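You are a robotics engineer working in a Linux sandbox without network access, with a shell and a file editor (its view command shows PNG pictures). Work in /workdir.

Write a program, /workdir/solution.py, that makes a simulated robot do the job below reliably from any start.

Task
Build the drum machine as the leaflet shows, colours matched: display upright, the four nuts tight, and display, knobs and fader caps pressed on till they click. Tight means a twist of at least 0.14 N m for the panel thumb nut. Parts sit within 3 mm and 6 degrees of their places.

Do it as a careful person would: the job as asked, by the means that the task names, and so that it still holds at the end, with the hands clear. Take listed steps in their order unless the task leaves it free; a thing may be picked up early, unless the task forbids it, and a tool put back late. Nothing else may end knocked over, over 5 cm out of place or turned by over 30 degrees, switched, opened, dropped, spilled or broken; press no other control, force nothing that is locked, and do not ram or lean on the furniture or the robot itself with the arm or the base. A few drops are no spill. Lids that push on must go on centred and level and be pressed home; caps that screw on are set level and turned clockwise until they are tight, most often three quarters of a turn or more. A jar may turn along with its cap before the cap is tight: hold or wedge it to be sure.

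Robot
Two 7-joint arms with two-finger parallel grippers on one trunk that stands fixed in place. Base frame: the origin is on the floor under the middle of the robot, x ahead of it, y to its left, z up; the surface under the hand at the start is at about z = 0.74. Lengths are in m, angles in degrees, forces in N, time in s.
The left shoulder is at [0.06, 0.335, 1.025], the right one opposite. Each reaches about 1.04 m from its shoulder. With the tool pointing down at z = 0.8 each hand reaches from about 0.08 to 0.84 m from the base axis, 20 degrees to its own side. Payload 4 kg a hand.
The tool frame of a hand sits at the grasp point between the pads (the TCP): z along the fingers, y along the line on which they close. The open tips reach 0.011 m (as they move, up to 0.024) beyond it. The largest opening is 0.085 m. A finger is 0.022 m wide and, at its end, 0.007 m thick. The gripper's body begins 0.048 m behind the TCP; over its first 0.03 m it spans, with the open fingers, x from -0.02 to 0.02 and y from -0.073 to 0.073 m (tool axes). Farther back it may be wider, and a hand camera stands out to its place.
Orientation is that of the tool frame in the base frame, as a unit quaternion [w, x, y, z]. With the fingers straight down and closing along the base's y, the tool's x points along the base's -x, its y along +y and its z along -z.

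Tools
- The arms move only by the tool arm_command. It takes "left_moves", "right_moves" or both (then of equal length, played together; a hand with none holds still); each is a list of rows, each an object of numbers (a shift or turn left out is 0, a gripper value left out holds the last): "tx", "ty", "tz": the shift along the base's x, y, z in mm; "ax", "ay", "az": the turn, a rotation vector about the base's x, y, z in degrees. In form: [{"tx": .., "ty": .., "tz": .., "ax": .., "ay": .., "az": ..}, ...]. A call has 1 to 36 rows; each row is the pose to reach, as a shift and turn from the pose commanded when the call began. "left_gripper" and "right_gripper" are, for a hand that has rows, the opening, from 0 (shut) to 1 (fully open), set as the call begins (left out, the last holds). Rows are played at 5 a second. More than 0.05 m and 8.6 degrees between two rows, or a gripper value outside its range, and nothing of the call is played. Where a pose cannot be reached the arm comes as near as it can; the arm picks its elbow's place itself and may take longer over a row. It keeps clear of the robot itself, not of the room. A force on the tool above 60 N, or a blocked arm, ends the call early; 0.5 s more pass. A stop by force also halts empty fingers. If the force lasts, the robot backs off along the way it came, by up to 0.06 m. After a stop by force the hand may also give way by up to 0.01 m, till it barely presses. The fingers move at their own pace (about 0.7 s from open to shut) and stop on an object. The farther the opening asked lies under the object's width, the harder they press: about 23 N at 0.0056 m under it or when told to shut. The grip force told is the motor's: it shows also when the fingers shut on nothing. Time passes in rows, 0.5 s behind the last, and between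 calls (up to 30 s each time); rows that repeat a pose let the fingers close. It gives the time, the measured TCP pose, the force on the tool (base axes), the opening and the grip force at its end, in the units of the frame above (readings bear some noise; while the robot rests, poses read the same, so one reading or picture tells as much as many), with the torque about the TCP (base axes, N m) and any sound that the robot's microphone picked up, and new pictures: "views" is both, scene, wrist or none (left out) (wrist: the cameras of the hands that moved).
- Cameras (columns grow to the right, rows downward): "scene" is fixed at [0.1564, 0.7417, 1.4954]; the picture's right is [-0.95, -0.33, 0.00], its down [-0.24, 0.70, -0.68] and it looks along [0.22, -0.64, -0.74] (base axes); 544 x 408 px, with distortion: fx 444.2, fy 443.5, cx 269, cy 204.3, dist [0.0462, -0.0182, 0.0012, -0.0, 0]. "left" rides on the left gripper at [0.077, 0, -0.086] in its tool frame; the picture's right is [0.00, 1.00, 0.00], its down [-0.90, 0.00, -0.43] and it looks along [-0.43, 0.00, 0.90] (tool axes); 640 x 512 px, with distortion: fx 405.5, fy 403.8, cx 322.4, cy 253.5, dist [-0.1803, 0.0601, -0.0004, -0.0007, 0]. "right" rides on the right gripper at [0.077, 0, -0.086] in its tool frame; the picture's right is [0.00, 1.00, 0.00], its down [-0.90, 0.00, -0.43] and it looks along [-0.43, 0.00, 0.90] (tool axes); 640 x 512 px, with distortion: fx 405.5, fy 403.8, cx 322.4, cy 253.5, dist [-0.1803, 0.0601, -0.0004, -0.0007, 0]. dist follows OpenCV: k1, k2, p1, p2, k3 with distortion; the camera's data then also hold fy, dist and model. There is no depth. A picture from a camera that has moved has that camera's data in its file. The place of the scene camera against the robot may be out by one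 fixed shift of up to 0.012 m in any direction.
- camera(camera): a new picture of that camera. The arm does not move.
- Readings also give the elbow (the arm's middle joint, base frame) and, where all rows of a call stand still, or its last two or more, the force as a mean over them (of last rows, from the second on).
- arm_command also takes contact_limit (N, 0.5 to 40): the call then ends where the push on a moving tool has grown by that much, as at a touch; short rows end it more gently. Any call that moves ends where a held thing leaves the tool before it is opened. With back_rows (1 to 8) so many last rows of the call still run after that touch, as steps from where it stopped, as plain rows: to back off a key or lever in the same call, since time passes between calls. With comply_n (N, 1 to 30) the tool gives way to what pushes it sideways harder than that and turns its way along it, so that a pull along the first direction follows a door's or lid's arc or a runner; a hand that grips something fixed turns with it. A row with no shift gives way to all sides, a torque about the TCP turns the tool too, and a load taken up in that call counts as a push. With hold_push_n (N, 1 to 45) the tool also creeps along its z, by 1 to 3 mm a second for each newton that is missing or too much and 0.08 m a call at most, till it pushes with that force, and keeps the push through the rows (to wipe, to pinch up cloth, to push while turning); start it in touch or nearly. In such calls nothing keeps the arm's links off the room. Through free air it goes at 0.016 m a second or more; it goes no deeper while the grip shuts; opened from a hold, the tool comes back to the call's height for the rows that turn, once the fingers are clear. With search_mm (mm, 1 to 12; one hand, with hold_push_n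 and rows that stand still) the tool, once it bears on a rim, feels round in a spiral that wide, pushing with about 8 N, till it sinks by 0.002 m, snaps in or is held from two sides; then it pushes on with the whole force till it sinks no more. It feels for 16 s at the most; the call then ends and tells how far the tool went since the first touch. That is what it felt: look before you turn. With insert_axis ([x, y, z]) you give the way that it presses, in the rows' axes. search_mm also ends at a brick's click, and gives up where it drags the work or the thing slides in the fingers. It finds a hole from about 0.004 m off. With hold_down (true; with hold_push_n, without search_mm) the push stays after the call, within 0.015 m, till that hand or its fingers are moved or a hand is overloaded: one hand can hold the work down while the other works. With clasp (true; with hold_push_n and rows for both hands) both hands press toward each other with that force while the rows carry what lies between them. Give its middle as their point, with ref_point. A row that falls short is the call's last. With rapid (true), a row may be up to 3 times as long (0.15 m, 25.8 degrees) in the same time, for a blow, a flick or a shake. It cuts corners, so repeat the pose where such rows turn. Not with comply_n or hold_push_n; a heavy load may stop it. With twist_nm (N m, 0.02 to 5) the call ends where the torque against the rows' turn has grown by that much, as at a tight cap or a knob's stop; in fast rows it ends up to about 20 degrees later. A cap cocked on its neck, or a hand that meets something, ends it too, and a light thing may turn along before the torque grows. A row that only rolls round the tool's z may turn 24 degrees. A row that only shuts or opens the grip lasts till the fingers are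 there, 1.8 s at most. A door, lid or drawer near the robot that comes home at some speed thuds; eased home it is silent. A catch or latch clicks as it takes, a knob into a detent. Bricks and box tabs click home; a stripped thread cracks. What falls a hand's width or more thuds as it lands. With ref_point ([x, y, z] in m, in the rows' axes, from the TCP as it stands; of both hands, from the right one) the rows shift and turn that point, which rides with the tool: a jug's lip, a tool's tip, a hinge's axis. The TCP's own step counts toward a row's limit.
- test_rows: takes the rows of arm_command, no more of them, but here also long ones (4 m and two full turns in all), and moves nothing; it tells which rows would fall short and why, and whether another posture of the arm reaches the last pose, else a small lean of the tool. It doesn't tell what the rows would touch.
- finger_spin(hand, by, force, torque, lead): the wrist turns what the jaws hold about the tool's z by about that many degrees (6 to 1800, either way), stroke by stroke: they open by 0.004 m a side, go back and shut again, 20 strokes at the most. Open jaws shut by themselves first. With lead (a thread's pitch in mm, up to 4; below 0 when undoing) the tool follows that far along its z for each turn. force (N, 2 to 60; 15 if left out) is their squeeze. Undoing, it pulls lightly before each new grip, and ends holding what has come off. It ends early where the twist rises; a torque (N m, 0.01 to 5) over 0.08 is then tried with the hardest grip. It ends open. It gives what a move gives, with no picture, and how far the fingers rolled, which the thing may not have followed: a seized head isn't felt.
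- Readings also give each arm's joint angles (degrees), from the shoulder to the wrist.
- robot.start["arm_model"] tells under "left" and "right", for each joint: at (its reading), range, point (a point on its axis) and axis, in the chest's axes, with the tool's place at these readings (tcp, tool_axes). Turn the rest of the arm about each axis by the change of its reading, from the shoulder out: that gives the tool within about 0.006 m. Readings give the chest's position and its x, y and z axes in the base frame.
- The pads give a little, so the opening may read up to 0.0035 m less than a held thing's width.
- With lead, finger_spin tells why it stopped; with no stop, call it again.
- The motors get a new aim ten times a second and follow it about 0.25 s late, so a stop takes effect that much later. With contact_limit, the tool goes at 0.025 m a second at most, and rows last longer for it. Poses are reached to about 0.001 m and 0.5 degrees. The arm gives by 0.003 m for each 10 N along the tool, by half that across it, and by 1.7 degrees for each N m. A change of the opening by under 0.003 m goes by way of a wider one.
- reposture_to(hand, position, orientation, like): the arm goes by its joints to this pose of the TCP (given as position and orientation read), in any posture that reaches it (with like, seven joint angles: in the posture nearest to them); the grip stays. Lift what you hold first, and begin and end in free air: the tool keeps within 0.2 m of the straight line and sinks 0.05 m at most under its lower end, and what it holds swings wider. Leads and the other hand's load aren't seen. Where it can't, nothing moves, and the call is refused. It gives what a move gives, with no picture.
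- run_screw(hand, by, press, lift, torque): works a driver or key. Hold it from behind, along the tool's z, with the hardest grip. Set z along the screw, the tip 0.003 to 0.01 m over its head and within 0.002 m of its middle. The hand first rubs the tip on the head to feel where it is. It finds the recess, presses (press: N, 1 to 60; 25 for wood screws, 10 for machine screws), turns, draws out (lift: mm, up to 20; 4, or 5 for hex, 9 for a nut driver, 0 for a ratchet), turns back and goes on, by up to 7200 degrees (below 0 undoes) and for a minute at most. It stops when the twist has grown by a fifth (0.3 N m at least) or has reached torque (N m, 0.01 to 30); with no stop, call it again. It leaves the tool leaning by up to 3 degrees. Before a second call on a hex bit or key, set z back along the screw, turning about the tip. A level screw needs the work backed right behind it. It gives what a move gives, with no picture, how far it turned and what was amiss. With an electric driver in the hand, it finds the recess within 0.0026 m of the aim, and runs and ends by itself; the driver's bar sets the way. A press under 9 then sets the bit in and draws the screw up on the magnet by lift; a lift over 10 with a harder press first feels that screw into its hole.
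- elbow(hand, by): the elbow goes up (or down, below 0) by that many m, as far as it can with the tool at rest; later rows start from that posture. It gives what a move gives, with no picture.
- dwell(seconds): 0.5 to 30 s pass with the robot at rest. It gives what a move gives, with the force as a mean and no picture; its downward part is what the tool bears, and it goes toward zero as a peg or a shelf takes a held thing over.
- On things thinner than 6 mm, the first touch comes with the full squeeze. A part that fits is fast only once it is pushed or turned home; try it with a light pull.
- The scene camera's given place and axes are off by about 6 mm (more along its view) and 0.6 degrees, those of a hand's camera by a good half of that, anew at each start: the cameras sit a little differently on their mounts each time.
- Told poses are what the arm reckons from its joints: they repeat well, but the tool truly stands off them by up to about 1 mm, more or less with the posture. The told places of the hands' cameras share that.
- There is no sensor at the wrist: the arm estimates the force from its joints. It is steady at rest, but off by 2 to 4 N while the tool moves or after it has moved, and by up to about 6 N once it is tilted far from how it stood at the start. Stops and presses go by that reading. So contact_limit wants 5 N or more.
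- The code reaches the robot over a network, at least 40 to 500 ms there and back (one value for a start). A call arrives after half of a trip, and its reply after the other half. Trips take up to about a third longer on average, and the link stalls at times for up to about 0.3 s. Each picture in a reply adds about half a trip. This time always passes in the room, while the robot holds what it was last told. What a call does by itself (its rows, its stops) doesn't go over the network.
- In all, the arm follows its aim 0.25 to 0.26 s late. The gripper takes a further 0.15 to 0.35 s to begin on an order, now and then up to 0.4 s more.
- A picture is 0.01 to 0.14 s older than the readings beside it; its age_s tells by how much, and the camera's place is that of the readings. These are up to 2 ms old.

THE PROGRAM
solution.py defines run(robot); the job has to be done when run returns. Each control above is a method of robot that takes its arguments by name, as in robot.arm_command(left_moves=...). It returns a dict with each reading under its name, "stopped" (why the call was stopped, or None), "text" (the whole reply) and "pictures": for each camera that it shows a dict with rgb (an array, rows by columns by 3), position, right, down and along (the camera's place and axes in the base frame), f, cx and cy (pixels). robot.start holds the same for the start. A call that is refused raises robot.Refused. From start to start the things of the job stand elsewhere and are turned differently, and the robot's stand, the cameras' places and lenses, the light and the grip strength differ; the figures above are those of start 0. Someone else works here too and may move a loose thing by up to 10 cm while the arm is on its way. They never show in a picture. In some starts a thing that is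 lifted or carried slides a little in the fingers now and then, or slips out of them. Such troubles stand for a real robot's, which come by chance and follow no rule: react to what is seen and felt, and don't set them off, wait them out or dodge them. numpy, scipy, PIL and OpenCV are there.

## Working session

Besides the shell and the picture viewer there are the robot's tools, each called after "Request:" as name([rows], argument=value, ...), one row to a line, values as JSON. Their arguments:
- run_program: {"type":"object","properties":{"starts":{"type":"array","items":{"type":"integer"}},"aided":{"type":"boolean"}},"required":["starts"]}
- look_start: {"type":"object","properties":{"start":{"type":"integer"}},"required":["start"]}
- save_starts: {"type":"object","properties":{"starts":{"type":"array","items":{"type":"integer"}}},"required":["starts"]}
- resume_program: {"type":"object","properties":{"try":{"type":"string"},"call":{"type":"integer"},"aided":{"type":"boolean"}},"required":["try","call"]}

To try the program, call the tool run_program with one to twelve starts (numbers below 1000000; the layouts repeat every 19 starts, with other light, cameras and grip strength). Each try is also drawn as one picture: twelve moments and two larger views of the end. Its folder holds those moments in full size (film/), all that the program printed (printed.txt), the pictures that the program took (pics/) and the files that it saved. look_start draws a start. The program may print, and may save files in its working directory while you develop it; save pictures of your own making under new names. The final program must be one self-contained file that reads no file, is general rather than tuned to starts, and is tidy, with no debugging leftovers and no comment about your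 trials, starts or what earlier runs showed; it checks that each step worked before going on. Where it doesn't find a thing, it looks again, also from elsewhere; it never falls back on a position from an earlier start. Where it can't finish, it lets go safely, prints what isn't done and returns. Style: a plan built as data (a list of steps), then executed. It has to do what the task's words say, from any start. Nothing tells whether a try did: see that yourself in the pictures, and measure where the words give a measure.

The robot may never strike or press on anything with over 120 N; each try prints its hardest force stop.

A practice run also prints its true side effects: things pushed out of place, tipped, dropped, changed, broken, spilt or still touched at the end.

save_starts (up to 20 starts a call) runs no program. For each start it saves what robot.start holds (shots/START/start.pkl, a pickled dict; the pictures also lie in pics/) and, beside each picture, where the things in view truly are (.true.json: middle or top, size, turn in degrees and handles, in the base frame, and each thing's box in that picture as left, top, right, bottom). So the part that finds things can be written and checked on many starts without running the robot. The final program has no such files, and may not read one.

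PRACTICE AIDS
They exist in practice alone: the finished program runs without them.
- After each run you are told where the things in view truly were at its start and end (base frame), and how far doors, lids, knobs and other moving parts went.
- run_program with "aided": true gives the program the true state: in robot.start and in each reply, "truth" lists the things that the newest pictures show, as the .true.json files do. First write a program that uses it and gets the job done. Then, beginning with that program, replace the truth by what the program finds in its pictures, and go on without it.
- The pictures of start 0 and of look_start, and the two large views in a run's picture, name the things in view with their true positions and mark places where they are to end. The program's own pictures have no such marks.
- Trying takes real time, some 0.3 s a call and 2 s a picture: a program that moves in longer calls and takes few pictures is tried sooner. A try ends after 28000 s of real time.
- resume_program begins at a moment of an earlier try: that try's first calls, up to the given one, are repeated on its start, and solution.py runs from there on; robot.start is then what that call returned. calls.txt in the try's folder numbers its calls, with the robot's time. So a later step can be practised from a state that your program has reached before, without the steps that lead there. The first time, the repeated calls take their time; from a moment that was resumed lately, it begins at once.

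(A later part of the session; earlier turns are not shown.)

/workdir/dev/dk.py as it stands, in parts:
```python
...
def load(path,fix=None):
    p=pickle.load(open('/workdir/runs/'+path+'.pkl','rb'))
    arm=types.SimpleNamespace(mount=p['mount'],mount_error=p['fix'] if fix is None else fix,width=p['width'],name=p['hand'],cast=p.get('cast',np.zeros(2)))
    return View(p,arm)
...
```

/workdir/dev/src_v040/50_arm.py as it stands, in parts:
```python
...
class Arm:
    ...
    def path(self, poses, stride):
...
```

Request:
run_program(starts=[110,111,112,113,114,115,116,117,118,119,120,121])

```text
start 110: the program ran to its end; ended at 1539 s after 462 calls; force stops 0; side effects: none; picture: runs/040_start110/film.png
truly, at the start (base frame, m): drum machine case middle [0.53, 0.09, 0.769], turned -90.0 degrees; drum circuit board middle [0.55, 0.38, 0.776], turned -90.0 degrees; red drum pad middle [0.395, 0.521, 0.758], turned 99.0 degrees; orange drum pad middle [0.29, 0.459, 0.75], turned -31.0 degrees; yellow drum pad middle [0.299, 0.319, 0.756], turned -125.0 degrees; red drum pad middle [0.409, 0.299, 0.759], turned -105.0 degrees; orange drum pad middle [0.306, 0.231, 0.757], turned 59.0 degrees; yellow drum pad middle [0.379, 0.147, 0.759], turned 95.0 degrees; drum machine panel middle [0.547, -0.2, 0.777], turned -90.0 degrees; tempo display middle [0.286, 0.374, 0.749], turned 9.0 degrees; panel thumb nut middle [0.327, -0.038, 0.755], turned 133.0 degrees; panel thumb nut middle [0.283, -0.103, 0.746], turned 13.0 degrees; panel thumb nut middle [0.379, -0.254, 0.755], turned 130.0 degrees; panel thumb nut middle [0.378, 0.1, 0.755], turned 129.0 degrees; red encoder knob middle [0.302, 0.015, 0.749], turned 163.0 degrees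; yellow encoder knob middle [0.291, 0.111, 0.749], turned 72.0 degrees
truly, at the end (base frame, m): drum machine case middle [0.53, 0.089, 0.769], turned -90.0 degrees; drum circuit board middle [0.531, 0.088, 0.776], turned -90.0 degrees; red drum pad middle [0.481, 0.159, 0.774], turned 0.0 degrees; orange drum pad middle [0.481, 0.115, 0.774], turned -89.0 degrees; yellow drum pad middle [0.481, 0.072, 0.774], turned -179.0 degrees; red drum pad middle [0.524, 0.16, 0.774], turned -90.0 degrees; orange drum pad middle [0.525, 0.116, 0.774], turned 0.0 degrees; yellow drum pad middle [0.525, 0.072, 0.774], turned 90.0 degrees; drum machine panel middle [0.531, 0.088, 0.791], turned -90.0 degrees; tempo display middle [0.577, 0.019, 0.773], turned -89.0 degrees; panel thumb nut middle [0.602, 0.201, 0.784], turned 130.0 degrees; panel thumb nut middle [0.459, -0.024, 0.784], turned 129.0 degrees; panel thumb nut middle [0.603, -0.023, 0.784], turned 95.0 degrees; yellow encoder knob middle [0.577, 0.128, 0.788], turned 135.0 degrees; blue encoder knob middle [0.577, 0.06, 0.788], turned -110.0 degrees; fader cap middle [0.503, -0.001, 0.786], turned 90.0 degrees
The drum machine is built.

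start 111: the program ran to its end; ended at 1374 s after 421 calls; force stops 0; side effects: none; picture: runs/040_start111/film.png
truly, at the start (base frame, m): drum machine case middle [0.541, -0.006, 0.769], turned -90.0 degrees; drum circuit board middle [0.563, 0.283, 0.776], turned -90.0 degrees; red drum pad middle [0.421, 0.038, 0.759], turned -103.0 degrees; orange drum pad middle [0.34, 0.339, 0.759], turned 154.0 degrees; yellow drum pad middle [0.318, 0.026, 0.757], turned -147.0 degrees; red drum pad middle [0.426, 0.208, 0.759], turned 137.0 degrees; orange drum pad middle [0.364, 0.472, 0.75], turned -66.0 degrees; yellow drum pad middle [0.433, 0.368, 0.759], turned -20.0 degrees; drum machine panel middle [0.556, -0.297, 0.777], turned -90.0 degrees; tempo display middle [0.289, 0.248, 0.749], turned 136.0 degrees; panel thumb nut middle [0.653, -0.106, 0.755], turned -38.0 degrees; panel thumb nut middle [0.332, -0.275, 0.755], turned -104.0 degrees; panel thumb nut middle [0.453, 0.157, 0.755], turned -8.0 degrees; panel thumb nut middle [0.425, 0.101, 0.755], turned -151.0 degrees; red encoder knob middle [0.292, -0.242, 0.749], turned -35.0 degrees; yellow encoder knob middle [0.43, -0.331, 0.758], turned 27.0 degrees
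truly, at the end (base frame, m): drum machine case middle [0.541, -0.007, 0.769], turned -90.0 degrees; drum circuit board middle [0.541, -0.007, 0.776], turned -90.0 degrees; red drum pad middle [0.535, 0.065, 0.774], turned -90.0 degrees; orange drum pad middle [0.491, 0.021, 0.774], turned 90.0 degrees; yellow drum pad middle [0.491, -0.023, 0.774], turned -90.0 degrees; red drum pad middle [0.491, 0.065, 0.774], turned 180.0 degrees; orange drum pad middle [0.535, 0.021, 0.774], turned -180.0 degrees; yellow drum pad middle [0.535, -0.023, 0.774], turned 0.0 degrees; drum machine panel middle [0.541, -0.007, 0.791], turned -90.0 degrees; tempo display middle [0.587, -0.076, 0.772], turned -90.0 degrees; panel thumb nut middle [0.613, -0.119, 0.784], turned -85.0 degrees; panel thumb nut middle [0.469, 0.105, 0.784], turned -105.0 degrees; panel thumb nut middle [0.469, -0.119, 0.784], turned -82.0 degrees; panel thumb nut middle [0.613, 0.105, 0.784], turned 180.0 degrees; red encoder knob middle [0.587, 0.067, 0.788], turned -3.0 degrees; yellow encoder knob middle [0.587, 0.033, 0.788], turned 61.0 degrees
The drum machine is built.

start 112: the program ran to its end; ended at 1643 s after 485 calls; force stops 0; side effects: none; picture: runs/040_start112/film.png
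truly, at the start (base frame, m): drum machine case middle [0.53, 0.09, 0.769], turned -90.0 degrees; drum circuit board middle [0.55, 0.38, 0.776], turned -90.0 degrees; red drum pad middle [0.349, 0.489, 0.759], turned 147.0 degrees; orange drum pad middle [0.413, 0.447, 0.759], turned 105.0 degrees; yellow drum pad middle [0.402, 0.138, 0.759], turned -138.0 degrees; red drum pad middle [0.331, 0.392, 0.759], turned -75.0 degrees; orange drum pad middle [0.289, 0.459, 0.75], turned 124.0 degrees; yellow drum pad middle [0.302, 0.138, 0.756], turned -51.0 degrees; drum machine panel middle [0.547, -0.2, 0.777], turned -90.0 degrees; tempo display middle [0.411, 0.521, 0.756], turned 107.0 degrees; panel thumb nut middle [0.299, 0.242, 0.746], turned -37.0 degrees; panel thumb nut middle [0.369, -0.174, 0.755], turned 46.0 degrees; panel thumb nut middle [0.357, -0.04, 0.755], turned -51.0 degrees; panel thumb nut middle [0.303, 0.194, 0.749], turned -153.0 degrees; red encoder knob middle [0.285, -0.042, 0.749], turned -50.0 degrees; yellow encoder knob middle [0.333, 0.05, 0.758], turned 43.0 degrees
truly, at the end (base frame, m): drum machine case middle [0.529, 0.089, 0.769], turned -90.0 degrees; drum circuit board middle [0.529, 0.089, 0.776], turned -90.0 degrees; red drum pad middle [0.479, 0.16, 0.774], turned 90.0 degrees; orange drum pad middle [0.523, 0.117, 0.774], turned 90.0 degrees; yellow drum pad middle [0.523, 0.072, 0.774], turned 180.0 degrees; red drum pad middle [0.523, 0.161, 0.774], turned -90.0 degrees; orange drum pad middle [0.479, 0.117, 0.774], turned 90.0 degrees; yellow drum pad middle [0.479, 0.073, 0.774], turned -90.0 degrees; drum machine panel middle [0.529, 0.088, 0.791], turned -90.0 degrees; tempo display middle [0.575, 0.02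, 0.772], turned -90.0 degrees; panel thumb nut middle [0.601, 0.201, 0.784], turned -68.0 degrees; panel thumb nut middle [0.601, -0.023, 0.784], turned 13.0 degrees; panel thumb nut middle [0.457, -0.023, 0.784], turned -79.0 degrees; red encoder knob middle [0.575, 0.163, 0.788], turned 10.0 degrees; yellow encoder knob middle [0.575, 0.129, 0.788], turned 55.0 degrees; blue encoder knob middle [0.575, 0.061, 0.788], turned -62.0 degrees
The drum machine is built.

start 113: the program ran to its end; ended at 1678 s after 518 calls; force stops 0; side effects: none; picture: runs/040_start113/film.png
truly, at the start (base frame, m): drum machine case middle [0.633, 0.038, 0.769], turned -90.0 degrees; drum circuit board middle [0.654, 0.328, 0.776], turned -90.0 degrees; red drum pad middle [0.504, 0.435, 0.759], turned -117.0 degrees; orange drum pad middle [0.464, 0.215, 0.759], turned -67.0 degrees; yellow drum pad middle [0.41, -0.021, 0.757], turned 146.0 degrees; red drum pad middle [0.441, 0.161, 0.759], turned 179.0 degrees; orange drum pad middle [0.441, 0.471, 0.757], turned 178.0 degrees; yellow drum pad middle [0.403, 0.297, 0.755], turned 10.0 degrees; drum machine panel middle [0.649, -0.252, 0.777], turned -90.0 degrees; tempo display middle [0.419, 0.098, 0.758], turned -61.0 degrees; panel thumb nut middle [0.513, 0.082, 0.755], turned -173.0 degrees; panel thumb nut middle [0.379, -0.09, 0.746], turned -142.0 degrees; panel thumb nut middle [0.525, 0.291, 0.755], turned 50.0 degrees; panel thumb nut middle [0.465, -0.27, 0.755], turned -129.0 degrees; red encoder knob middle [0.521, -0.331, 0.758], turned 30.0 degrees; yellow encoder knob middle [0.462, -0.098, 0.758], turned 114.0 degrees
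truly, at the end (base frame, m): drum machine case middle [0.632, 0.038, 0.769], turned -91.0 degrees; drum circuit board middle [0.633, 0.038, 0.776], turned -91.0 degrees; red drum pad middle [0.628, 0.11, 0.774], turned 179.0 degrees; orange drum pad middle [0.627, 0.066, 0.774], turned -91.0 degrees; yellow drum pad middle [0.626, 0.022, 0.774], turned 179.0 degrees; red drum pad middle [0.584, 0.11, 0.774], turned 179.0 degrees; orange drum pad middle [0.583, 0.067, 0.774], turned 89.0 degrees; yellow drum pad middle [0.582, 0.023, 0.774], turned -1.0 degrees; drum machine panel middle [0.633, 0.038, 0.791], turned -91.0 degrees; tempo display middle [0.678, -0.032, 0.772], turned -91.0 degrees; panel thumb nut middle [0.706, 0.149, 0.784], turned 158.0 degrees; panel thumb nut middle [0.562, 0.151, 0.784], turned -124.0 degrees; panel thumb nut middle [0.703, -0.075, 0.784], turned -28.0 degrees; panel thumb nut middle [0.559, -0.073, 0.784], turned -126.0 degrees; red encoder knob middle [0.68, 0.111, 0.788], turned 90.0 degrees; yellow encoder knob middle [0.679, 0.077, 0.788], turned 146.0 degrees
fit the rear red pad: what the hand held has slipped out
fit the red knob: the panel is not where it was
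The drum machine is built.

start 114: the program ran to its end; ended at 1576 s after 502 calls; force stops 0; side effects: none; picture: runs/040_start114/film.png
truly, at the start (base frame, m): drum machine case middle [0.53, 0.04, 0.769], turned -90.0 degrees; drum circuit board middle [0.55, 0.33, 0.776], turned -90.0 degrees; red drum pad middle [0.305, 0.448, 0.757], turned 159.0 degrees; orange drum pad middle [0.427, 0.221, 0.759], turned -16.0 degrees; yellow drum pad middle [0.431, 0.428, 0.759], turned 123.0 degrees; red drum pad middle [0.396, 0.153, 0.759], turned -38.0 degrees; orange drum pad middle [0.358, 0.288, 0.759], turned 57.0 degrees; yellow drum pad middle [0.303, 0.034, 0.756], turned -179.0 degrees; drum machine panel middle [0.547, -0.25, 0.777], turned -90.0 degrees; tempo display middle [0.322, 0.084, 0.758], turned -174.0 degrees; panel thumb nut middle [0.41, 0.053, 0.755], turned -147.0 degrees; panel thumb nut middle [0.657, 0.084, 0.749], turned -89.0 degrees; panel thumb nut middle [0.416, -0.091, 0.755], turned -123.0 degrees; panel thumb nut middle [0.281, -0.159, 0.746], turned 68.0 degrees; red encoder knob middle [0.343, -0.055, 0.758], turned 15.0 degrees; yellow encoder knob middle [0.395, -0.158, 0.758], turned 6.0 degrees
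truly, at the end (base frame, m): drum machine case middle [0.53, 0.041, 0.769], turned -90.0 degrees; drum circuit board middle [0.53, 0.041, 0.776], turned -90.0 degrees; red drum pad middle [0.48, 0.112, 0.774], turned -179.0 degrees; orange drum pad middle [0.524, 0.069, 0.774], turned 1.0 degrees; yellow drum pad middle [0.524, 0.025, 0.774], turned 90.0 degrees; red drum pad middle [0.523, 0.113, 0.774], turned -89.0 degrees; orange drum pad middle [0.48, 0.069, 0.774], turned 0.0 degrees; yellow drum pad middle [0.48, 0.025, 0.774], turned -90.0 degrees; drum machine panel middle [0.529, 0.041, 0.791], turned -89.0 degrees; tempo display middle [0.576, -0.028, 0.772], turned -90.0 degrees; panel thumb nut middle [0.458, -0.072, 0.784], turned -165.0 degrees; panel thumb nut middle [0.457, 0.152, 0.784], turned 1.0 degrees; panel thumb nut middle [0.601, 0.153, 0.784], turned -119.0 degrees; panel thumb nut middle [0.602, -0.071, 0.784], turned 67.0 degrees; red encoder knob middle [0.575, 0.115, 0.788], turned 61.0 degrees; yellow encoder knob middle [0.576, 0.081, 0.788], turned 35.0 degrees
fit the board: what the hand held has slipped out
The drum machine is built.

start 115: the program ran to its end; ended at 1891 s after 619 calls; force stops 0; side effects: none; picture: runs/040_start115/film.png
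truly, at the start (base frame, m): drum machine case middle [0.48, -0.06, 0.769], turned -90.0 degrees; drum circuit board middle [0.5, 0.23, 0.776], turned -90.0 degrees; red drum pad middle [0.283, 0.348, 0.759], turned 1.0 degrees; orange drum pad middle [0.354, 0.024, 0.759], turned 155.0 degrees; yellow drum pad middle [0.276, -0.072, 0.759], turned 139.0 degrees; red drum pad middle [0.24, -0.009, 0.75], turned 74.0 degrees; orange drum pad middle [0.307, 0.205, 0.759], turned 157.0 degrees; yellow drum pad middle [0.255, 0.042, 0.756], turned -159.0 degrees; drum machine panel middle [0.497, -0.35, 0.777], turned -90.0 degrees; tempo display middle [0.245, 0.097, 0.751], turned 91.0 degrees; panel thumb nut middle [0.377, 0.15, 0.755], turned -21.0 degrees; panel thumb nut middle [0.339, -0.116, 0.755], turned -42.0 degrees; panel thumb nut middle [0.255, 0.188, 0.748], turned 16.0 degrees; panel thumb nut middle [0.608, -0.081, 0.749], turned 93.0 degrees; red encoder knob middle [0.229, -0.247, 0.749], turned -49.0 degrees; yellow encoder knob middle [0.378, -0.471, 0.758], turned -174.0 degrees
truly, at the end (base frame, m): drum machine case middle [0.479, -0.061, 0.769], turned -91.0 degrees; drum circuit board middle [0.479, -0.061, 0.776], turned -91.0 degrees; red drum pad middle [0.43, 0.012, 0.774], turned -1.0 degrees; orange drum pad middle [0.474, -0.033, 0.774], turned 90.0 degrees; yellow drum pad middle [0.473, -0.078, 0.774], turned 179.0 degrees; red drum pad middle [0.474, 0.011, 0.774], turned -1.0 degrees; orange drum pad middle [0.43, -0.033, 0.774], turned 89.0 degrees; yellow drum pad middle [0.429, -0.077, 0.774], turned -91.0 degrees; drum machine panel middle [0.479, -0.061, 0.791], turned -91.0 degrees; tempo display middle [0.525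, -0.131, 0.772], turned -91.0 degrees; panel thumb nut middle [0.552, 0.051, 0.784], turned -52.0 degrees; panel thumb nut middle [0.408, 0.052, 0.784], turned -86.0 degrees; panel thumb nut middle [0.406, -0.172, 0.784], turned -59.0 degrees; panel thumb nut middle [0.55, -0.173, 0.784], turned -23.0 degrees; red encoder knob middle [0.526, 0.012, 0.788], turned -17.0 degrees; yellow encoder knob middle [0.526, -0.022, 0.788], turned -59.0 degrees
fit the board: what the hand held has slipped out
fit the panel: what the hand held has slipped out
fit the panel: what the hand held has slipped out
fit the yellow knob: the knob has slid in the fingers
The drum machine is built.

start 116: the program ran to its end; ended at 1661 s after 493 calls; force stops 0; side effects: none; picture: runs/040_start116/film.png
truly, at the start (base frame, m): drum machine case middle [0.595, 0.098, 0.769], turned -89.0 degrees; drum circuit board middle [0.612, 0.388, 0.776], turned -89.0 degrees; red drum pad middle [0.493, 0.313, 0.759], turned 89.0 degrees; orange drum pad middle [0.455, 0.363, 0.759], turned -102.0 degrees; yellow drum pad middle [0.457, 0.527, 0.758], turned 116.0 degrees; red drum pad middle [0.42, 0.254, 0.759], turned -166.0 degrees; orange drum pad middle [0.389, 0.373, 0.759], turned 95.0 degrees; yellow drum pad middle [0.341, 0.475, 0.75], turned -160.0 degrees; drum machine panel middle [0.615, -0.192, 0.777], turned -89.0 degrees; tempo display middle [0.341, 0.069, 0.749], turned 167.0 degrees; panel thumb nut middle [0.365, 0.329, 0.749], turned 87.0 degrees; panel thumb nut middle [0.326, -0.163, 0.746], turned 177.0 degrees; panel thumb nut middle [0.353, 0.027, 0.746], turned 3.0 degrees; panel thumb nut middle [0.34, 0.184, 0.746], turned -12.0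 degrees; red encoder knob middle [0.463, 0.106, 0.758], turned 44.0 degrees; yellow encoder knob middle [0.486, -0.218, 0.758], turned -88.0 degrees
truly, at the end (base frame, m): drum machine case middle [0.595, 0.096, 0.769], turned -90.0 degrees; drum circuit board middle [0.596, 0.095, 0.776], turned -90.0 degrees; red drum pad middle [0.545, 0.167, 0.774], turned 90.0 degrees; orange drum pad middle [0.59, 0.123, 0.774], turned 180.0 degrees; yellow drum pad middle [0.589, 0.079, 0.774], turned 0.0 degrees; red drum pad middle [0.59, 0.167, 0.774], turned -180.0 degrees; orange drum pad middle [0.546, 0.123, 0.774], turned 90.0 degrees; yellow drum pad middle [0.546, 0.079, 0.774], turned 90.0 degrees; drum machine panel middle [0.595, 0.095, 0.791], turned -90.0 degrees; tempo display middle [0.642, 0.026, 0.772], turned -90.0 degrees; panel thumb nut middle [0.667, -0.016, 0.784], turned -27.0 degrees; panel thumb nut middle [0.523, -0.016, 0.784], turned 167.0 degrees; panel thumb nut middle [0.523, 0.208, 0.784], turned -8.0 degrees; panel thumb nut middle [0.667, 0.208, 0.784], turned -8.0 degrees; red encoder knob middle [0.642, 0.169, 0.788], turned 48.0 degrees; yellow encoder knob middle [0.642, 0.135, 0.788], turned -67.0 degrees
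fit the right fader cap: what the hand held has slipped out
The drum machine is built.

start 117: the program ran to its end; ended at 1688 s after 473 calls; force stops 0; side effects: none; picture: runs/040_start117/film.png
truly, at the start (base frame, m): drum machine case middle [0.62, 0.004, 0.769], turned -95.0 degrees; drum circuit board middle [0.6, 0.28, 0.776], turned -90.0 degrees; red drum pad middle [0.419, 0.4, 0.759], turned -143.0 degrees; orange drum pad middle [0.345, 0.221, 0.755], turned 16.0 degrees; yellow drum pad middle [0.416, 0.128, 0.759], turned -7.0 degrees; red drum pad middle [0.395, -0.05, 0.759], turned -9.0 degrees; orange drum pad middle [0.437, 0.345, 0.759], turned -27.0 degrees; yellow drum pad middle [0.381, 0.299, 0.759], turned 5.0 degrees; drum machine panel middle [0.597, -0.3, 0.777], turned -90.0 degrees; tempo display middle [0.341, 0.108, 0.751], turned -79.0 degrees; panel thumb nut middle [0.343, 0.167, 0.746], turned 70.0 degrees; panel thumb nut middle [0.33, -0.084, 0.746], turned 32.0 degrees; panel thumb nut middle [0.339, 0.067, 0.746], turned 157.0 degrees; panel thumb nut middle [0.456, -0.055, 0.755], turned -75.0 degrees; red encoder knob middle [0.493, -0.146, 0.758], turned -170.0 degrees; yellow encoder knob middle [0.474, 0.048, 0.758], turned 116.0 degrees
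truly, at the end (base frame, m): drum machine case middle [0.619, 0.005, 0.769], turned -95.0 degrees; drum circuit board middle [0.619, 0.006, 0.776], turned -95.0 degrees; red drum pad middle [0.576, 0.082, 0.774], turned 175.0 degrees; orange drum pad middle [0.572, 0.038, 0.774], turned -5.0 degrees; yellow drum pad middle [0.612, -0.01, 0.774], turned -5.0 degrees; red drum pad middle [0.62, 0.078, 0.774], turned -5.0 degrees; orange drum pad middle [0.616, 0.035, 0.774], turned -95.0 degrees; yellow drum pad middle [0.568, -0.006, 0.774], turned -5.0 degrees; drum machine panel middle [0.619, 0.006, 0.791], turned -95.0 degrees; tempo display middle [0.659, -0.067, 0.772], turned -95.0 degrees; panel thumb nut middle [0.7, 0.111, 0.784], turned 49.0 degrees; panel thumb nut middle [0.538, -0.1, 0.784], turned 32.0 degrees; panel thumb nut middle [0.557, 0.123, 0.784], turned 9.0 degrees; panel thumb nut middle [0.681, -0.112, 0.784], turned -139.0 degrees; red encoder knob middle [0.672, 0.076, 0.788], turned -142.0 degrees; yellow encoder knob middle [0.669, 0.042, 0.788], turned 135.0 degrees
fit the rear left nut: the nut has slid in the fingers
fit the front left nut: the grip did not take
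The drum machine is built.

start 118: the program ran to its end; ended at 1721 s after 501 calls; force stops 0; side effects: none; picture: runs/040_start118/film.png
truly, at the start (base frame, m): drum machine case middle [0.53, 0.14, 0.769], turned -90.0 degrees; drum circuit board middle [0.55, 0.43, 0.776], turned -90.0 degrees; red drum pad middle [0.305, 0.497, 0.757], turned 75.0 degrees; orange drum pad middle [0.418, 0.424, 0.759], turned -165.0 degrees; yellow drum pad middle [0.285, 0.207, 0.75], turned 100.0 degrees; red drum pad middle [0.41, 0.348, 0.759], turned 31.0 degrees; orange drum pad middle [0.387, 0.54, 0.759], turned -172.0 degrees; yellow drum pad middle [0.318, 0.094, 0.759], turned 139.0 degrees; drum machine panel middle [0.547, -0.15, 0.777], turned -90.0 degrees; tempo display middle [0.287, 0.155, 0.749], turned 98.0 degrees; panel thumb nut middle [0.361, 0.28, 0.755], turned 140.0 degrees; panel thumb nut middle [0.28, 0.355, 0.746], turned 53.0 degrees; panel thumb nut middle [0.323, -0.195, 0.755], turned 44.0 degrees; panel thumb nut middle [0.416, 0.006, 0.755], turned -118.0 degrees; red encoder knob middle [0.335, 0.003, 0.758], turned -65.0 degrees; yellow encoder knob middle [0.345, -0.068, 0.758], turned -26.0 degrees
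truly, at the end (base frame, m): drum machine case middle [0.53, 0.139, 0.769], turned -90.0 degrees; drum circuit board middle [0.53, 0.138, 0.776], turned -90.0 degrees; red drum pad middle [0.481, 0.21, 0.774], turned 0.0 degrees; orange drum pad middle [0.481, 0.166, 0.774], turned 180.0 degrees; yellow drum pad middle [0.481, 0.122, 0.774], turned 0.0 degrees; red drum pad middle [0.525, 0.21, 0.774], turned 0.0 degrees; orange drum pad middle [0.525, 0.166, 0.774], turned 90.0 degrees; yellow drum pad middle [0.525, 0.122, 0.774], turned 180.0 degrees; drum machine panel middle [0.53, 0.138, 0.791], turned -90.0 degrees; tempo display middle [0.576, 0.069, 0.772], turned -91.0 degrees; panel thumb nut middle [0.602, 0.027, 0.784], turned 117.0 degrees; panel thumb nut middle [0.458, 0.251, 0.784], turned 49.0 degrees; panel thumb nut middle [0.602, 0.251, 0.784], turned 64.0 degrees; panel thumb nut middle [0.458, 0.027, 0.784], turned -125.0 degrees; red encoder knob middle [0.577, 0.212, 0.788], turned -26.0 degrees; yellow encoder knob middle [0.576, 0.178, 0.788], turned 15.0 degrees
fit the front right nut: what the hand held has slipped out
The drum machine is built.

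start 119: the program ran to its end; ended at 1556 s after 481 calls; force stops 0; side effects: none; picture: runs/040_start119/film.png
truly, at the start (base frame, m): drum machine case middle [0.53, 0.09, 0.769], turned -90.0 degrees; drum circuit board middle [0.55, 0.38, 0.776], turned -90.0 degrees; red drum pad middle [0.423, 0.426, 0.759], turned -172.0 degrees; orange drum pad middle [0.374, 0.351, 0.759], turned 18.0 degrees; yellow drum pad middle [0.366, 0.257, 0.759], turned -78.0 degrees; red drum pad middle [0.417, 0.492, 0.759], turned -53.0 degrees; orange drum pad middle [0.291, 0.458, 0.75], turned -172.0 degrees; yellow drum pad middle [0.305, 0.352, 0.756], turned -85.0 degrees; drum machine panel middle [0.547, -0.2, 0.777], turned -90.0 degrees; tempo display middle [0.298, 0.147, 0.753], turned -175.0 degrees; panel thumb nut middle [0.376, 0.303, 0.755], turned 127.0 degrees; panel thumb nut middle [0.358, 0.171, 0.755], turned -108.0 degrees; panel thumb nut middle [0.288, 0.27, 0.746], turned -148.0 degrees; panel thumb nut middle [0.42, 0.13, 0.755], turned 85.0 degrees; red encoder knob middle [0.34, -0.227, 0.758], turned -121.0 degrees; yellow encoder knob middle [0.303, -0.031, 0.749], turned 117.0 degrees
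truly, at the end (base frame, m): drum machine case middle [0.531, 0.09, 0.769], turned -90.0 degrees; drum circuit board middle [0.531, 0.09, 0.776], turned -90.0 degrees; red drum pad middle [0.525, 0.162, 0.774], turned -180.0 degrees; orange drum pad middle [0.526, 0.119, 0.774], turned 0.0 degrees; yellow drum pad middle [0.526, 0.074, 0.774], turned -90.0 degrees; red drum pad middle [0.481, 0.162, 0.774], turned -90.0 degrees; orange drum pad middle [0.481, 0.118, 0.774], turned 90.0 degrees; yellow drum pad middle [0.482, 0.074, 0.774], turned -89.0 degrees; drum machine panel middle [0.531, 0.091, 0.791], turned -90.0 degrees; tempo display middle [0.577, 0.021, 0.772], turned -90.0 degrees; panel thumb nut middle [0.603, -0.022, 0.784], turned 68.0 degrees; panel thumb nut middle [0.459, -0.022, 0.784], turned -173.0 degrees; panel thumb nut middle [0.459, 0.202, 0.784], turned 163.0 degrees; panel thumb nut middle [0.603, 0.202, 0.784], turned 84.0 degrees; red encoder knob middle [0.577, 0.164, 0.788], turned -76.0 degrees; yellow encoder knob middle [0.577, 0.13, 0.788], turned 148.0 degrees
The drum machine is built.

start 120: the program ran to its end; ended at 1715 s after 493 calls; force stops 0; side effects: none; picture: runs/040_start120/film.png
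truly, at the start (base frame, m): drum machine case middle [0.48, -0.01, 0.769], turned -90.0 degrees; drum circuit board middle [0.5, 0.28, 0.776], turned -90.0 degrees; red drum pad middle [0.281, 0.136, 0.759], turned -74.0 degrees; orange drum pad middle [0.234, 0.273, 0.75], turned -94.0 degrees; yellow drum pad middle [0.302, 0.4, 0.759], turned 173.0 degrees; red drum pad middle [0.31, 0.197, 0.759], turned -87.0 degrees; orange drum pad middle [0.25, 0.404, 0.755], turned -82.0 degrees; yellow drum pad middle [0.258, 0.02, 0.757], turned -56.0 degrees; drum machine panel middle [0.497, -0.3, 0.777], turned -90.0 degrees; tempo display middle [0.366, 0.194, 0.758], turned -150.0 degrees; panel thumb nut middle [0.252, 0.332, 0.749], turned 89.0 degrees; panel thumb nut middle [0.22, -0.327, 0.746], turned 36.0 degrees; panel thumb nut middle [0.37, -0.054, 0.755], turned -94.0 degrees; panel thumb nut middle [0.245, -0.07, 0.746], turned 143.0 degrees; red encoder knob middle [0.268, -0.212, 0.758], turned 145.0 degrees; yellow encoder knob middle [0.311, -0.27, 0.758], turned 57.0 degrees
truly, at the end (base frame, m): drum machine case middle [0.481, -0.011, 0.769], turned -90.0 degrees; drum circuit board middle [0.482, -0.012, 0.776], turned -90.0 degrees; red drum pad middle [0.432, 0.06, 0.774], turned -180.0 degrees; orange drum pad middle [0.432, 0.016, 0.774], turned -90.0 degrees; yellow drum pad middle [0.432, -0.028, 0.774], turned 90.0 degrees; red drum pad middle [0.476, 0.06, 0.774], turned -90.0 degrees; orange drum pad middle [0.476, 0.016, 0.774], turned 180.0 degrees; yellow drum pad middle [0.476, -0.028, 0.774], turned -180.0 degrees; drum machine panel middle [0.482, -0.012, 0.791], turned -90.0 degrees; tempo display middle [0.528, -0.081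, 0.772], turned -90.0 degrees; panel thumb nut middle [0.553, -0.123, 0.784], turned -179.0 degrees; panel thumb nut middle [0.409, -0.123, 0.784], turned 30.0 degrees; panel thumb nut middle [0.554, 0.101, 0.784], turned -129.0 degrees; panel thumb nut middle [0.41, 0.101, 0.784], turned 86.0 degrees; red encoder knob middle [0.528, 0.062, 0.788], turned 178.0 degrees; yellow encoder knob middle [0.528, 0.028, 0.788], turned 92.0 degrees
The drum machine is built.

start 121: the program ran to its end; ended at 1452 s after 444 calls; force stops 0; side effects: none; picture: runs/040_start121/film.png
truly, at the start (base frame, m): drum machine case middle [0.53, 0.14, 0.769], turned -90.0 degrees; drum circuit board middle [0.55, 0.43, 0.776], turned -90.0 degrees; red drum pad middle [0.407, 0.273, 0.759], turned 156.0 degrees; orange drum pad middle [0.356, 0.517, 0.759], turned 177.0 degrees; yellow drum pad middle [0.297, 0.428, 0.755], turned 11.0 degrees; red drum pad middle [0.33, 0.081, 0.759], turned 6.0 degrees; orange drum pad middle [0.341, 0.199, 0.759], turned -157.0 degrees; yellow drum pad middle [0.435, 0.555, 0.759], turned 47.0 degrees; drum machine panel middle [0.547, -0.15, 0.777], turned -90.0 degrees; tempo display middle [0.299, -0.017, 0.753], turned 71.0 degrees; panel thumb nut middle [0.287, 0.188, 0.746], turned -106.0 degrees; panel thumb nut middle [0.389, 0.035, 0.755], turned 73.0 degrees; panel thumb nut middle [0.358, 0.343, 0.755], turned -41.0 degrees; panel thumb nut middle [0.283, -0.089, 0.746], turned 5.0 degrees; red encoder knob middle [0.411, -0.21, 0.758], turned 125.0 degrees; yellow encoder knob middle [0.327, -0.238, 0.758], turned -131.0 degrees
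truly, at the end (base frame, m): drum machine case middle [0.53, 0.14, 0.769], turned -91.0 degrees; drum circuit board middle [0.53, 0.14, 0.776], turned -91.0 degrees; red drum pad middle [0.526, 0.212, 0.774], turned 179.0 degrees; orange drum pad middle [0.481, 0.169, 0.774], turned 89.0 degrees; yellow drum pad middle [0.48, 0.125, 0.774], turned -91.0 degrees; red drum pad middle [0.482, 0.213, 0.774], turned 89.0 degrees; orange drum pad middle [0.525, 0.168, 0.774], turned 179.0 degrees; yellow drum pad middle [0.524, 0.124, 0.774], turned -1.0 degrees; drum machine panel middle [0.53, 0.14, 0.791], turned -91.0 degrees; tempo display middle [0.575, 0.07, 0.772], turned -91.0 degrees; panel thumb nut middle [0.601, 0.028, 0.784], turned -173.0 degrees; panel thumb nut middle [0.457, 0.029, 0.784], turned 40.0 degrees; panel thumb nut middle [0.604, 0.252, 0.784], turned -69.0 degrees; panel thumb nut middle [0.46, 0.253, 0.784], turned 42.0 degrees; red encoder knob middle [0.578, 0.213, 0.788], turned 156.0 degrees; yellow encoder knob middle [0.577, 0.179, 0.788], turned -77.0 degrees
The drum machine is built.
```

```bash
cd /workdir/dev; cat ends.py; python3 ends.py 040; ls -la ../view/a.png; for s in $(seq 110 121); do echo "$s $(grep -c finger_spin ../runs/040_start$s/calls.txt) $(cat ../runs/040_start$s/printed.txt | wc -l)"; done; ls ../runs/040_start110; ls ../runs/040_start110/film; head -20 ../runs/040_start110/calls.txt
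```

```text
import sys,glob,os,cv2,numpy as np
ims=[]
for r in sorted(glob.glob(f'/workdir/runs/{sys.argv[1]}_*'),key=lambda r:int(r.split('start')[1])):
    fs=sorted(glob.glob(r+'/pics/*.png'),key=lambda f:int(os.path.basename(f).split('_')[0]))
    im=cv2.imread(fs[-1]); cv2.putText(im,r.split('_')[-1],(5,25),0,.8,(255,0,255),2); ims.append(im)
while len(ims)%3: ims.append(np.zeros_like(ims[0]))
cv2.imwrite('/workdir/view/a.png',np.vstack([np.hstack(ims[i:i+3]) for i in range(0,len(ims),3)]))
-rw-r--r-- 1 agent agent 5025894 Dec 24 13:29 ../view/a.png
110 14 1
111 13 1
112 12 1
113 16 3
114 14 2
115 12 5
116 14 2
117 15 3
118 14 2
119 14 1
120 13 1
121 13 1
calls.txt
film
film.png
pics
printed.txt
solution.py
00_0s.png
01_45s.png
02_114s.png
03_166s.png
04_243s.png
05_345s.png
06_544s.png
07_762s.png
08_944s.png
09_1103s.png
10_1380s.png
11_1539s.png
1 7.8 s arm_command
2 8.7 s arm_command
3 15.6 s arm_command
4 18.9 s arm_command
5 22.6 s arm_command
6 26.0 s arm_command
7 29.8 s arm_command
8 34.5 s arm_command
9 37.8 s arm_command
10 41.5 s arm_command
11 44.9 s arm_command
12 55.6 s arm_command
13 59.8 s arm_command
14 64.4 s arm_command
15 68.5 s arm_command
16 72.7 s arm_command
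17 78.1 s arm_command
18 82.8 s arm_command
19 87.0 s arm_command
20 91.3 s arm_command
```

View /workdir/view/a.png

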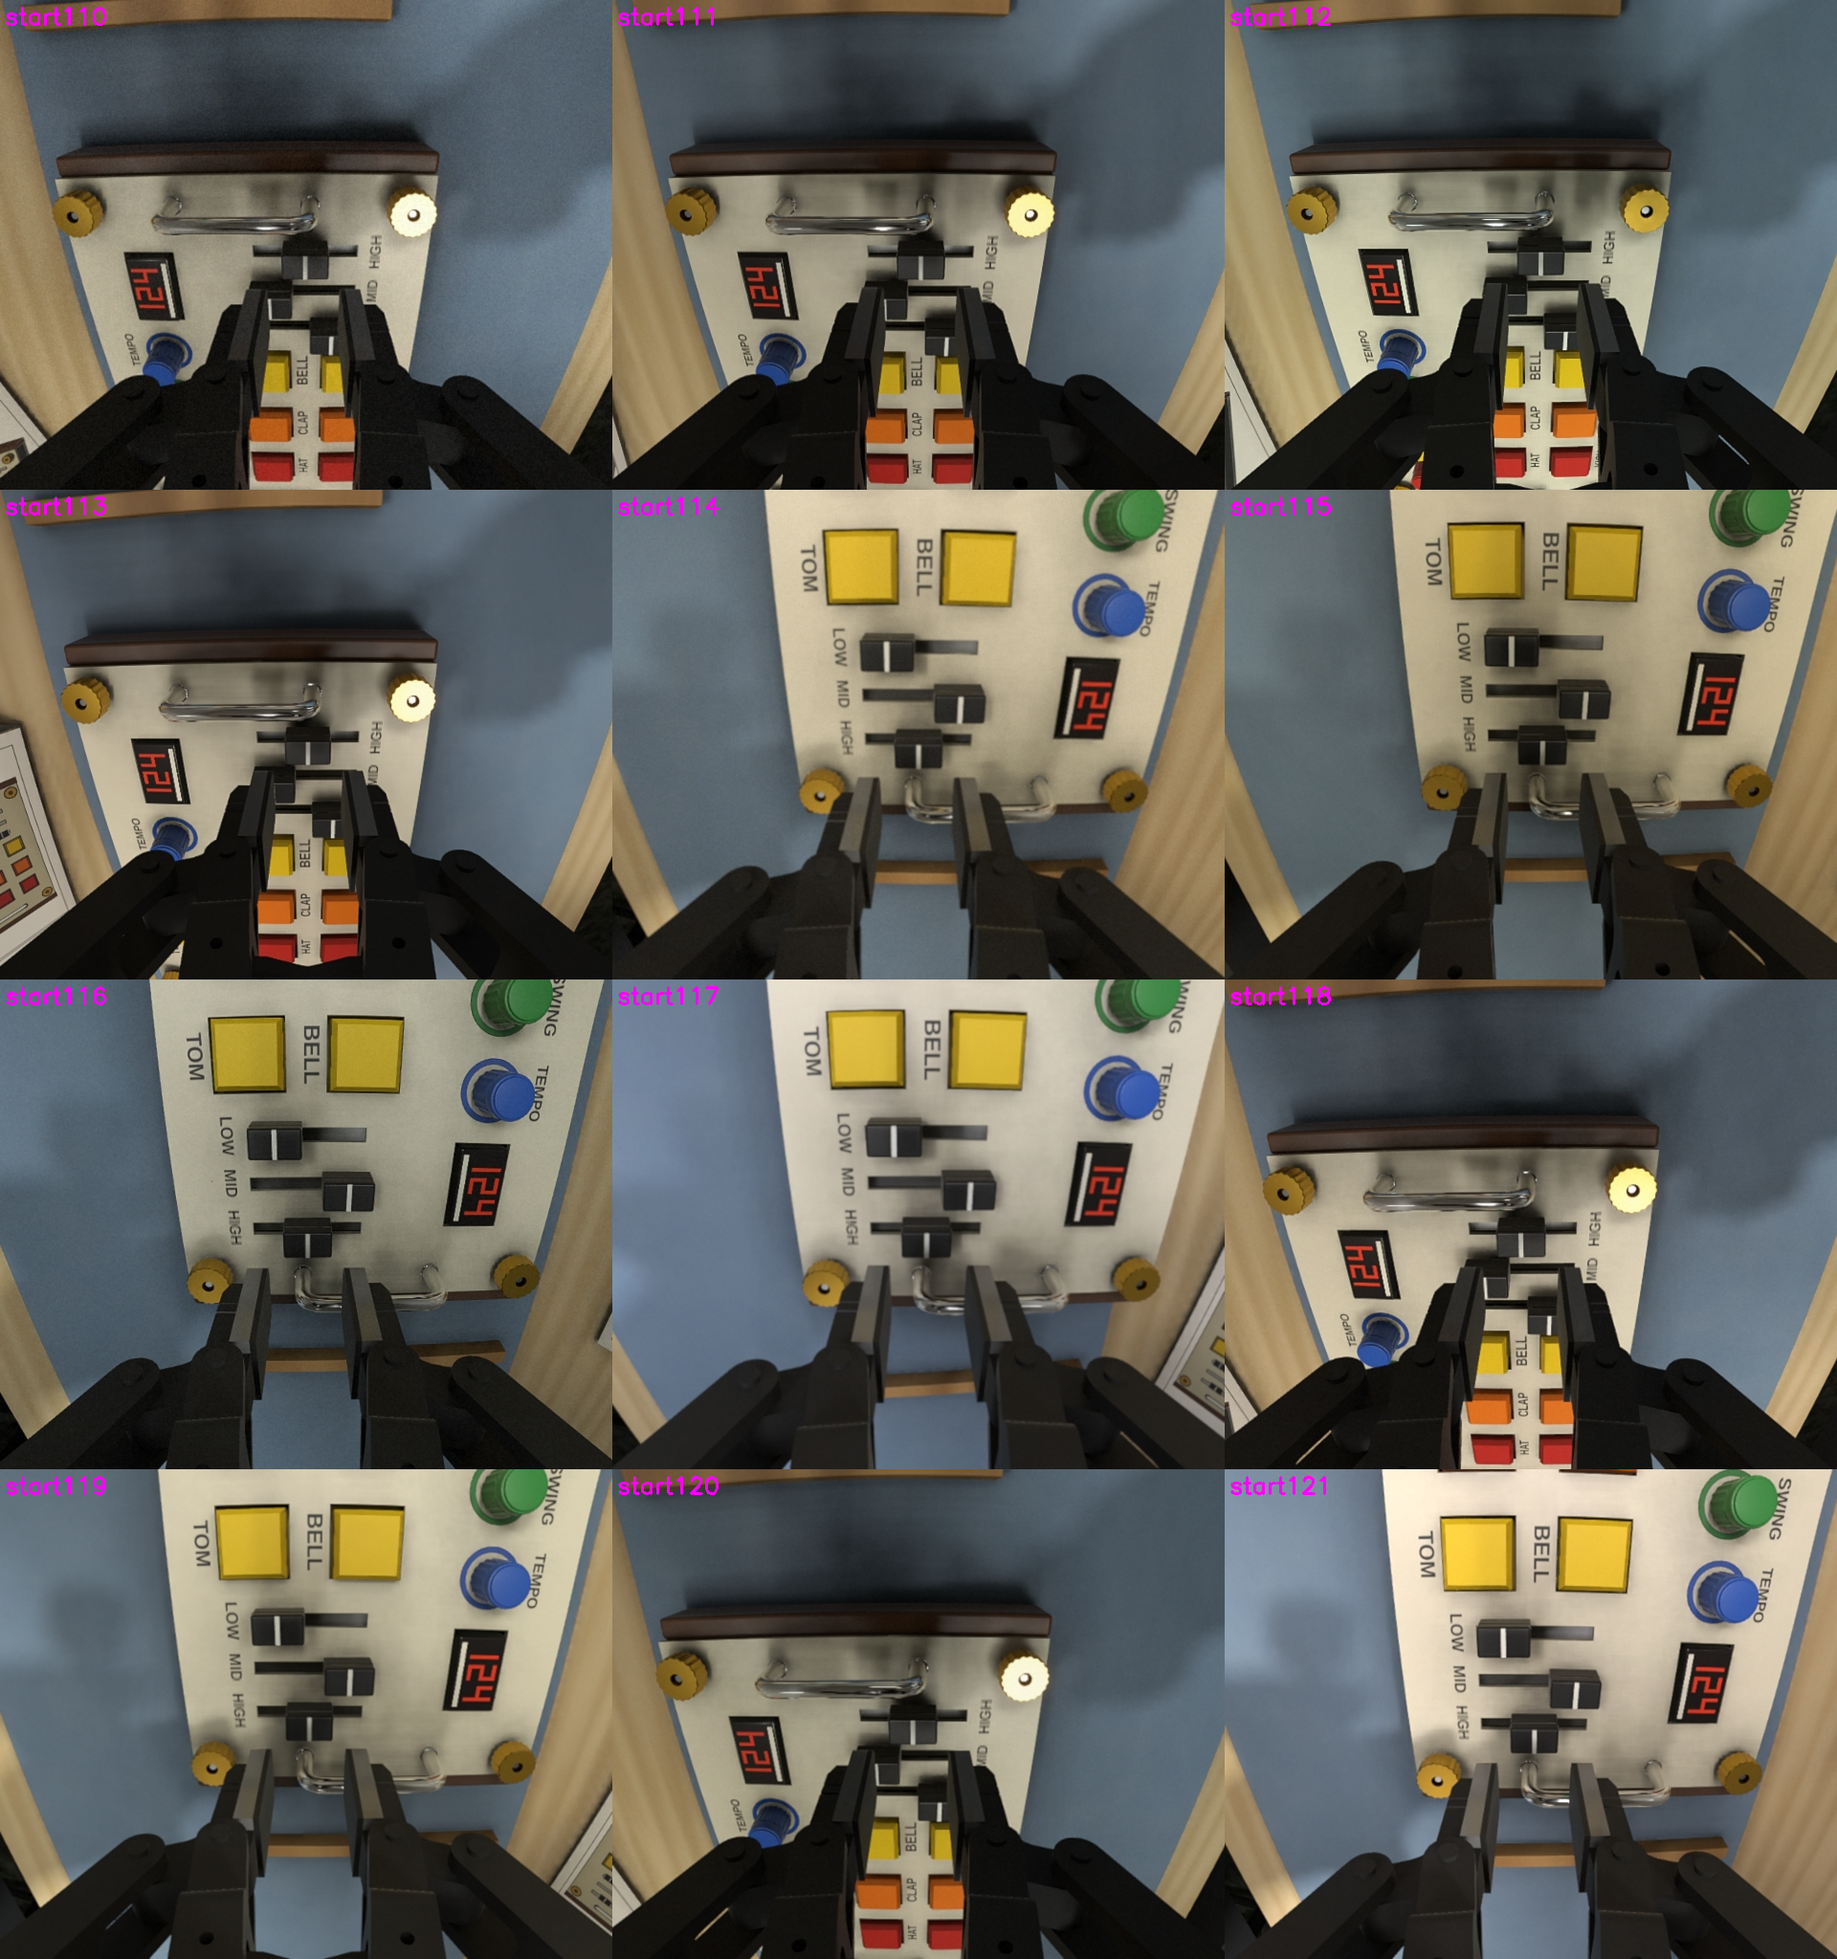

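View /workdir/runs/040_start110/film.png

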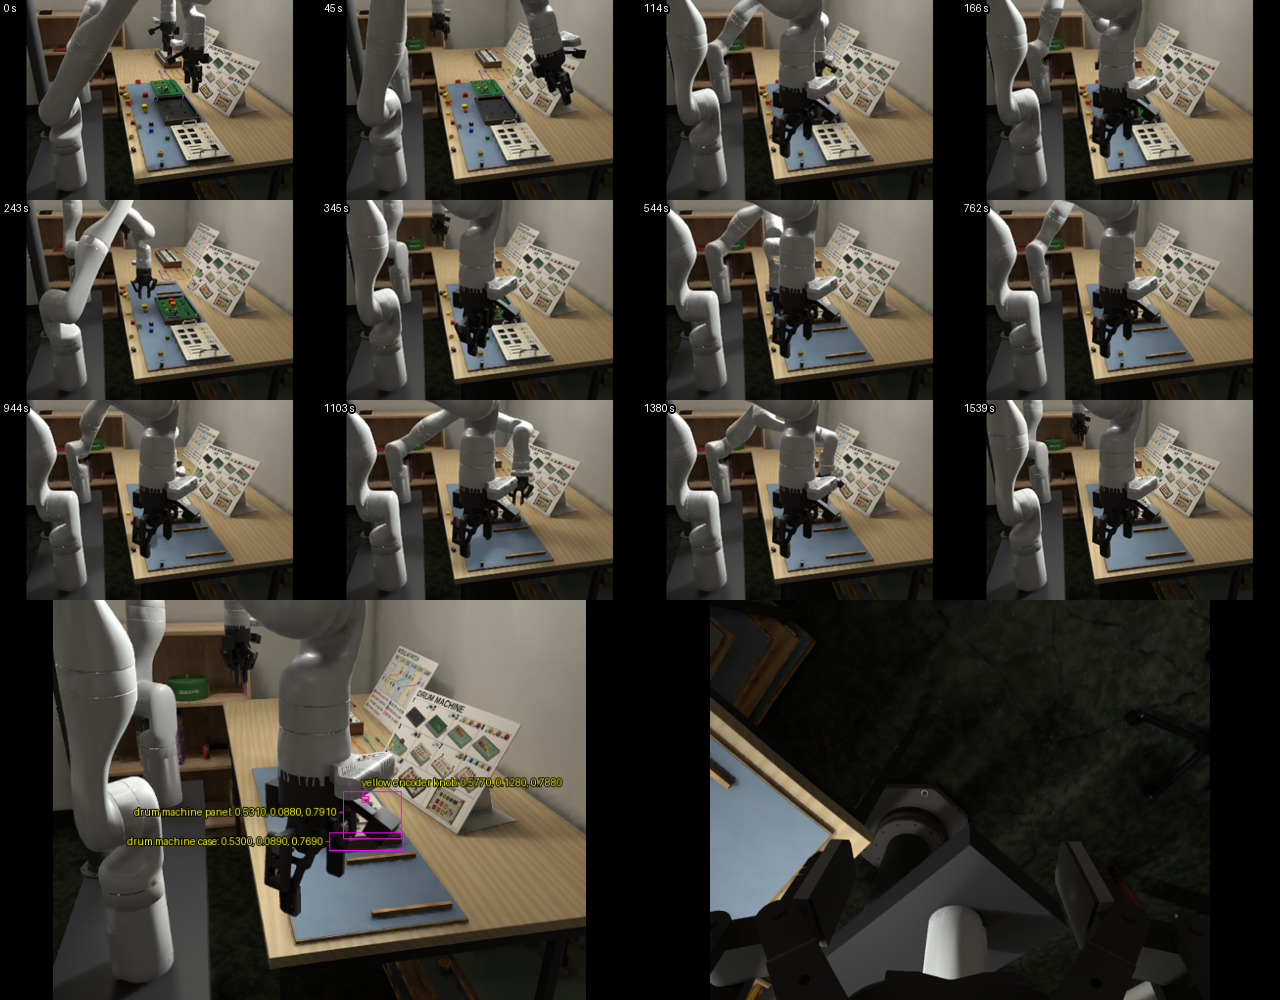

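```bash
cd /workdir; ls runs/040_start110/pics | tail -40 | tr '\n' ' '; echo; cat runs/040_start110/pics/$(ls runs/040_start110/pics | grep json | tail -1)
```

```text
469_left.json 469_left.png 470_left.json 470_left.png 471_left.json 471_left.png 475_left.json 475_left.png 479_left.json 479_left.png 480_left.json 480_left.png 481_left.json 481_left.png 482_left.json 482_left.png 486_left.json 486_left.png 490_left.json 490_left.png 494_right.json 494_right.png 495_right.json 495_right.png 498_right.json 498_right.png 502_right.json 502_right.png 506_right.json 506_right.png 507_right.json 507_right.png 508_right.json 508_right.png 511_left.json 511_left.png 515_left.json 515_left.png 519_left.json 519_left.png 
{"position": [0.5045, -0.0779, 0.9361], "right": [-1.0, -0.0099, 0.0002], "down": [-0.0088, 0.9048, 0.4257], "along": [-0.0044, 0.4257, -0.9049], "f": 405.5, "cx": 322.4, "cy": 253.5, "fy": 403.8, "dist": [-0.1803, 0.0601, -0.0004, -0.0007, 0], "model": "radial", "age_s": 0.025}
```

```bash
cd /workdir/dev; cat > crops.py <<'EOF'
import sys,glob,os,json,cv2,numpy as np
run='040'
panel={110:(.531,.088,-90),111:(.541,-.007,-90),112:(.529,.088,-90),113:(.633,.038,-91),114:(.529,.041,-89.5),115:(.479,-.061,-90.5),
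116:(.595,.095,-90),117:(.619,.006,-95),118:(.53,.138,-90),119:(.531,.091,-90),120:(.482,-.012,-90),121:(.53,.14,-90.7)}
spots={'nRL':(.072,.112,.79),'nFL':(-.072,.112,.79),'nFR':(-.072,-.112,.79),'nRR':(.072,-.112,.79),'kR':(.046,.074,.79),'kY':(.046,.040,.79),'kG':(.046,.006,.79),'kB':(.046,-.028,.79)}
rows=[]
for s,(x,y,a) in panel.items():
    r=f'/workdir/runs/{run}_start{s}'
    fs=sorted(glob.glob(r+'/pics/*.json'),key=lambda f:-int(os.path.basename(f).split('_')[0]))
    c,sn=np.cos(np.radians(a+90)),np.sin(np.radians(a+90))
    row=[]
    for name,(u,v,z) in spots.items():
        p=np.array([x+c*u-sn*v,y+sn*u+c*v,z]); got=np.zeros((150,150,3),np.uint8)
        for f in fs:
            if 'scene' in f: continue
            d=json.load(open(f)); w=p-d['position']; q=np.array([w@d['right'],w@d['down'],w@d['along']])
            if not .05<q[2]<.3: continue
            K=np.array([[d['f'],0,d['cx']],[0,d['fy'],d['cy']],[0,0,1]])
            if np.hypot(*q[:2]/q[2])>.85: continue
            px=cv2.projectPoints(q[None],np.zeros(3),np.zeros(3),K,np.array(d['dist']))[0].ravel()
            if 30<px[0]<610 and 30<px[1]<270:
                im=cv2.imread(f[:-4]+'png'); h=int(d['f']*.022/q[2])
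                got=cv2.resize(cv2.getRectSubPix(im,(2*h,2*h),tuple(map(float,px))),(150,150))
                cv2.putText(got,f"{s} {name} #{os.path.basename(f).split('_')[0]}",(2,12),0,.42,(255,0,255),1); break
        row.append(got)
    rows.append(np.hstack(row))
cv2.imwrite('/workdir/view/a.png',np.vstack(rows))
EOF
python3 crops.py
```

```text
(no output)
```

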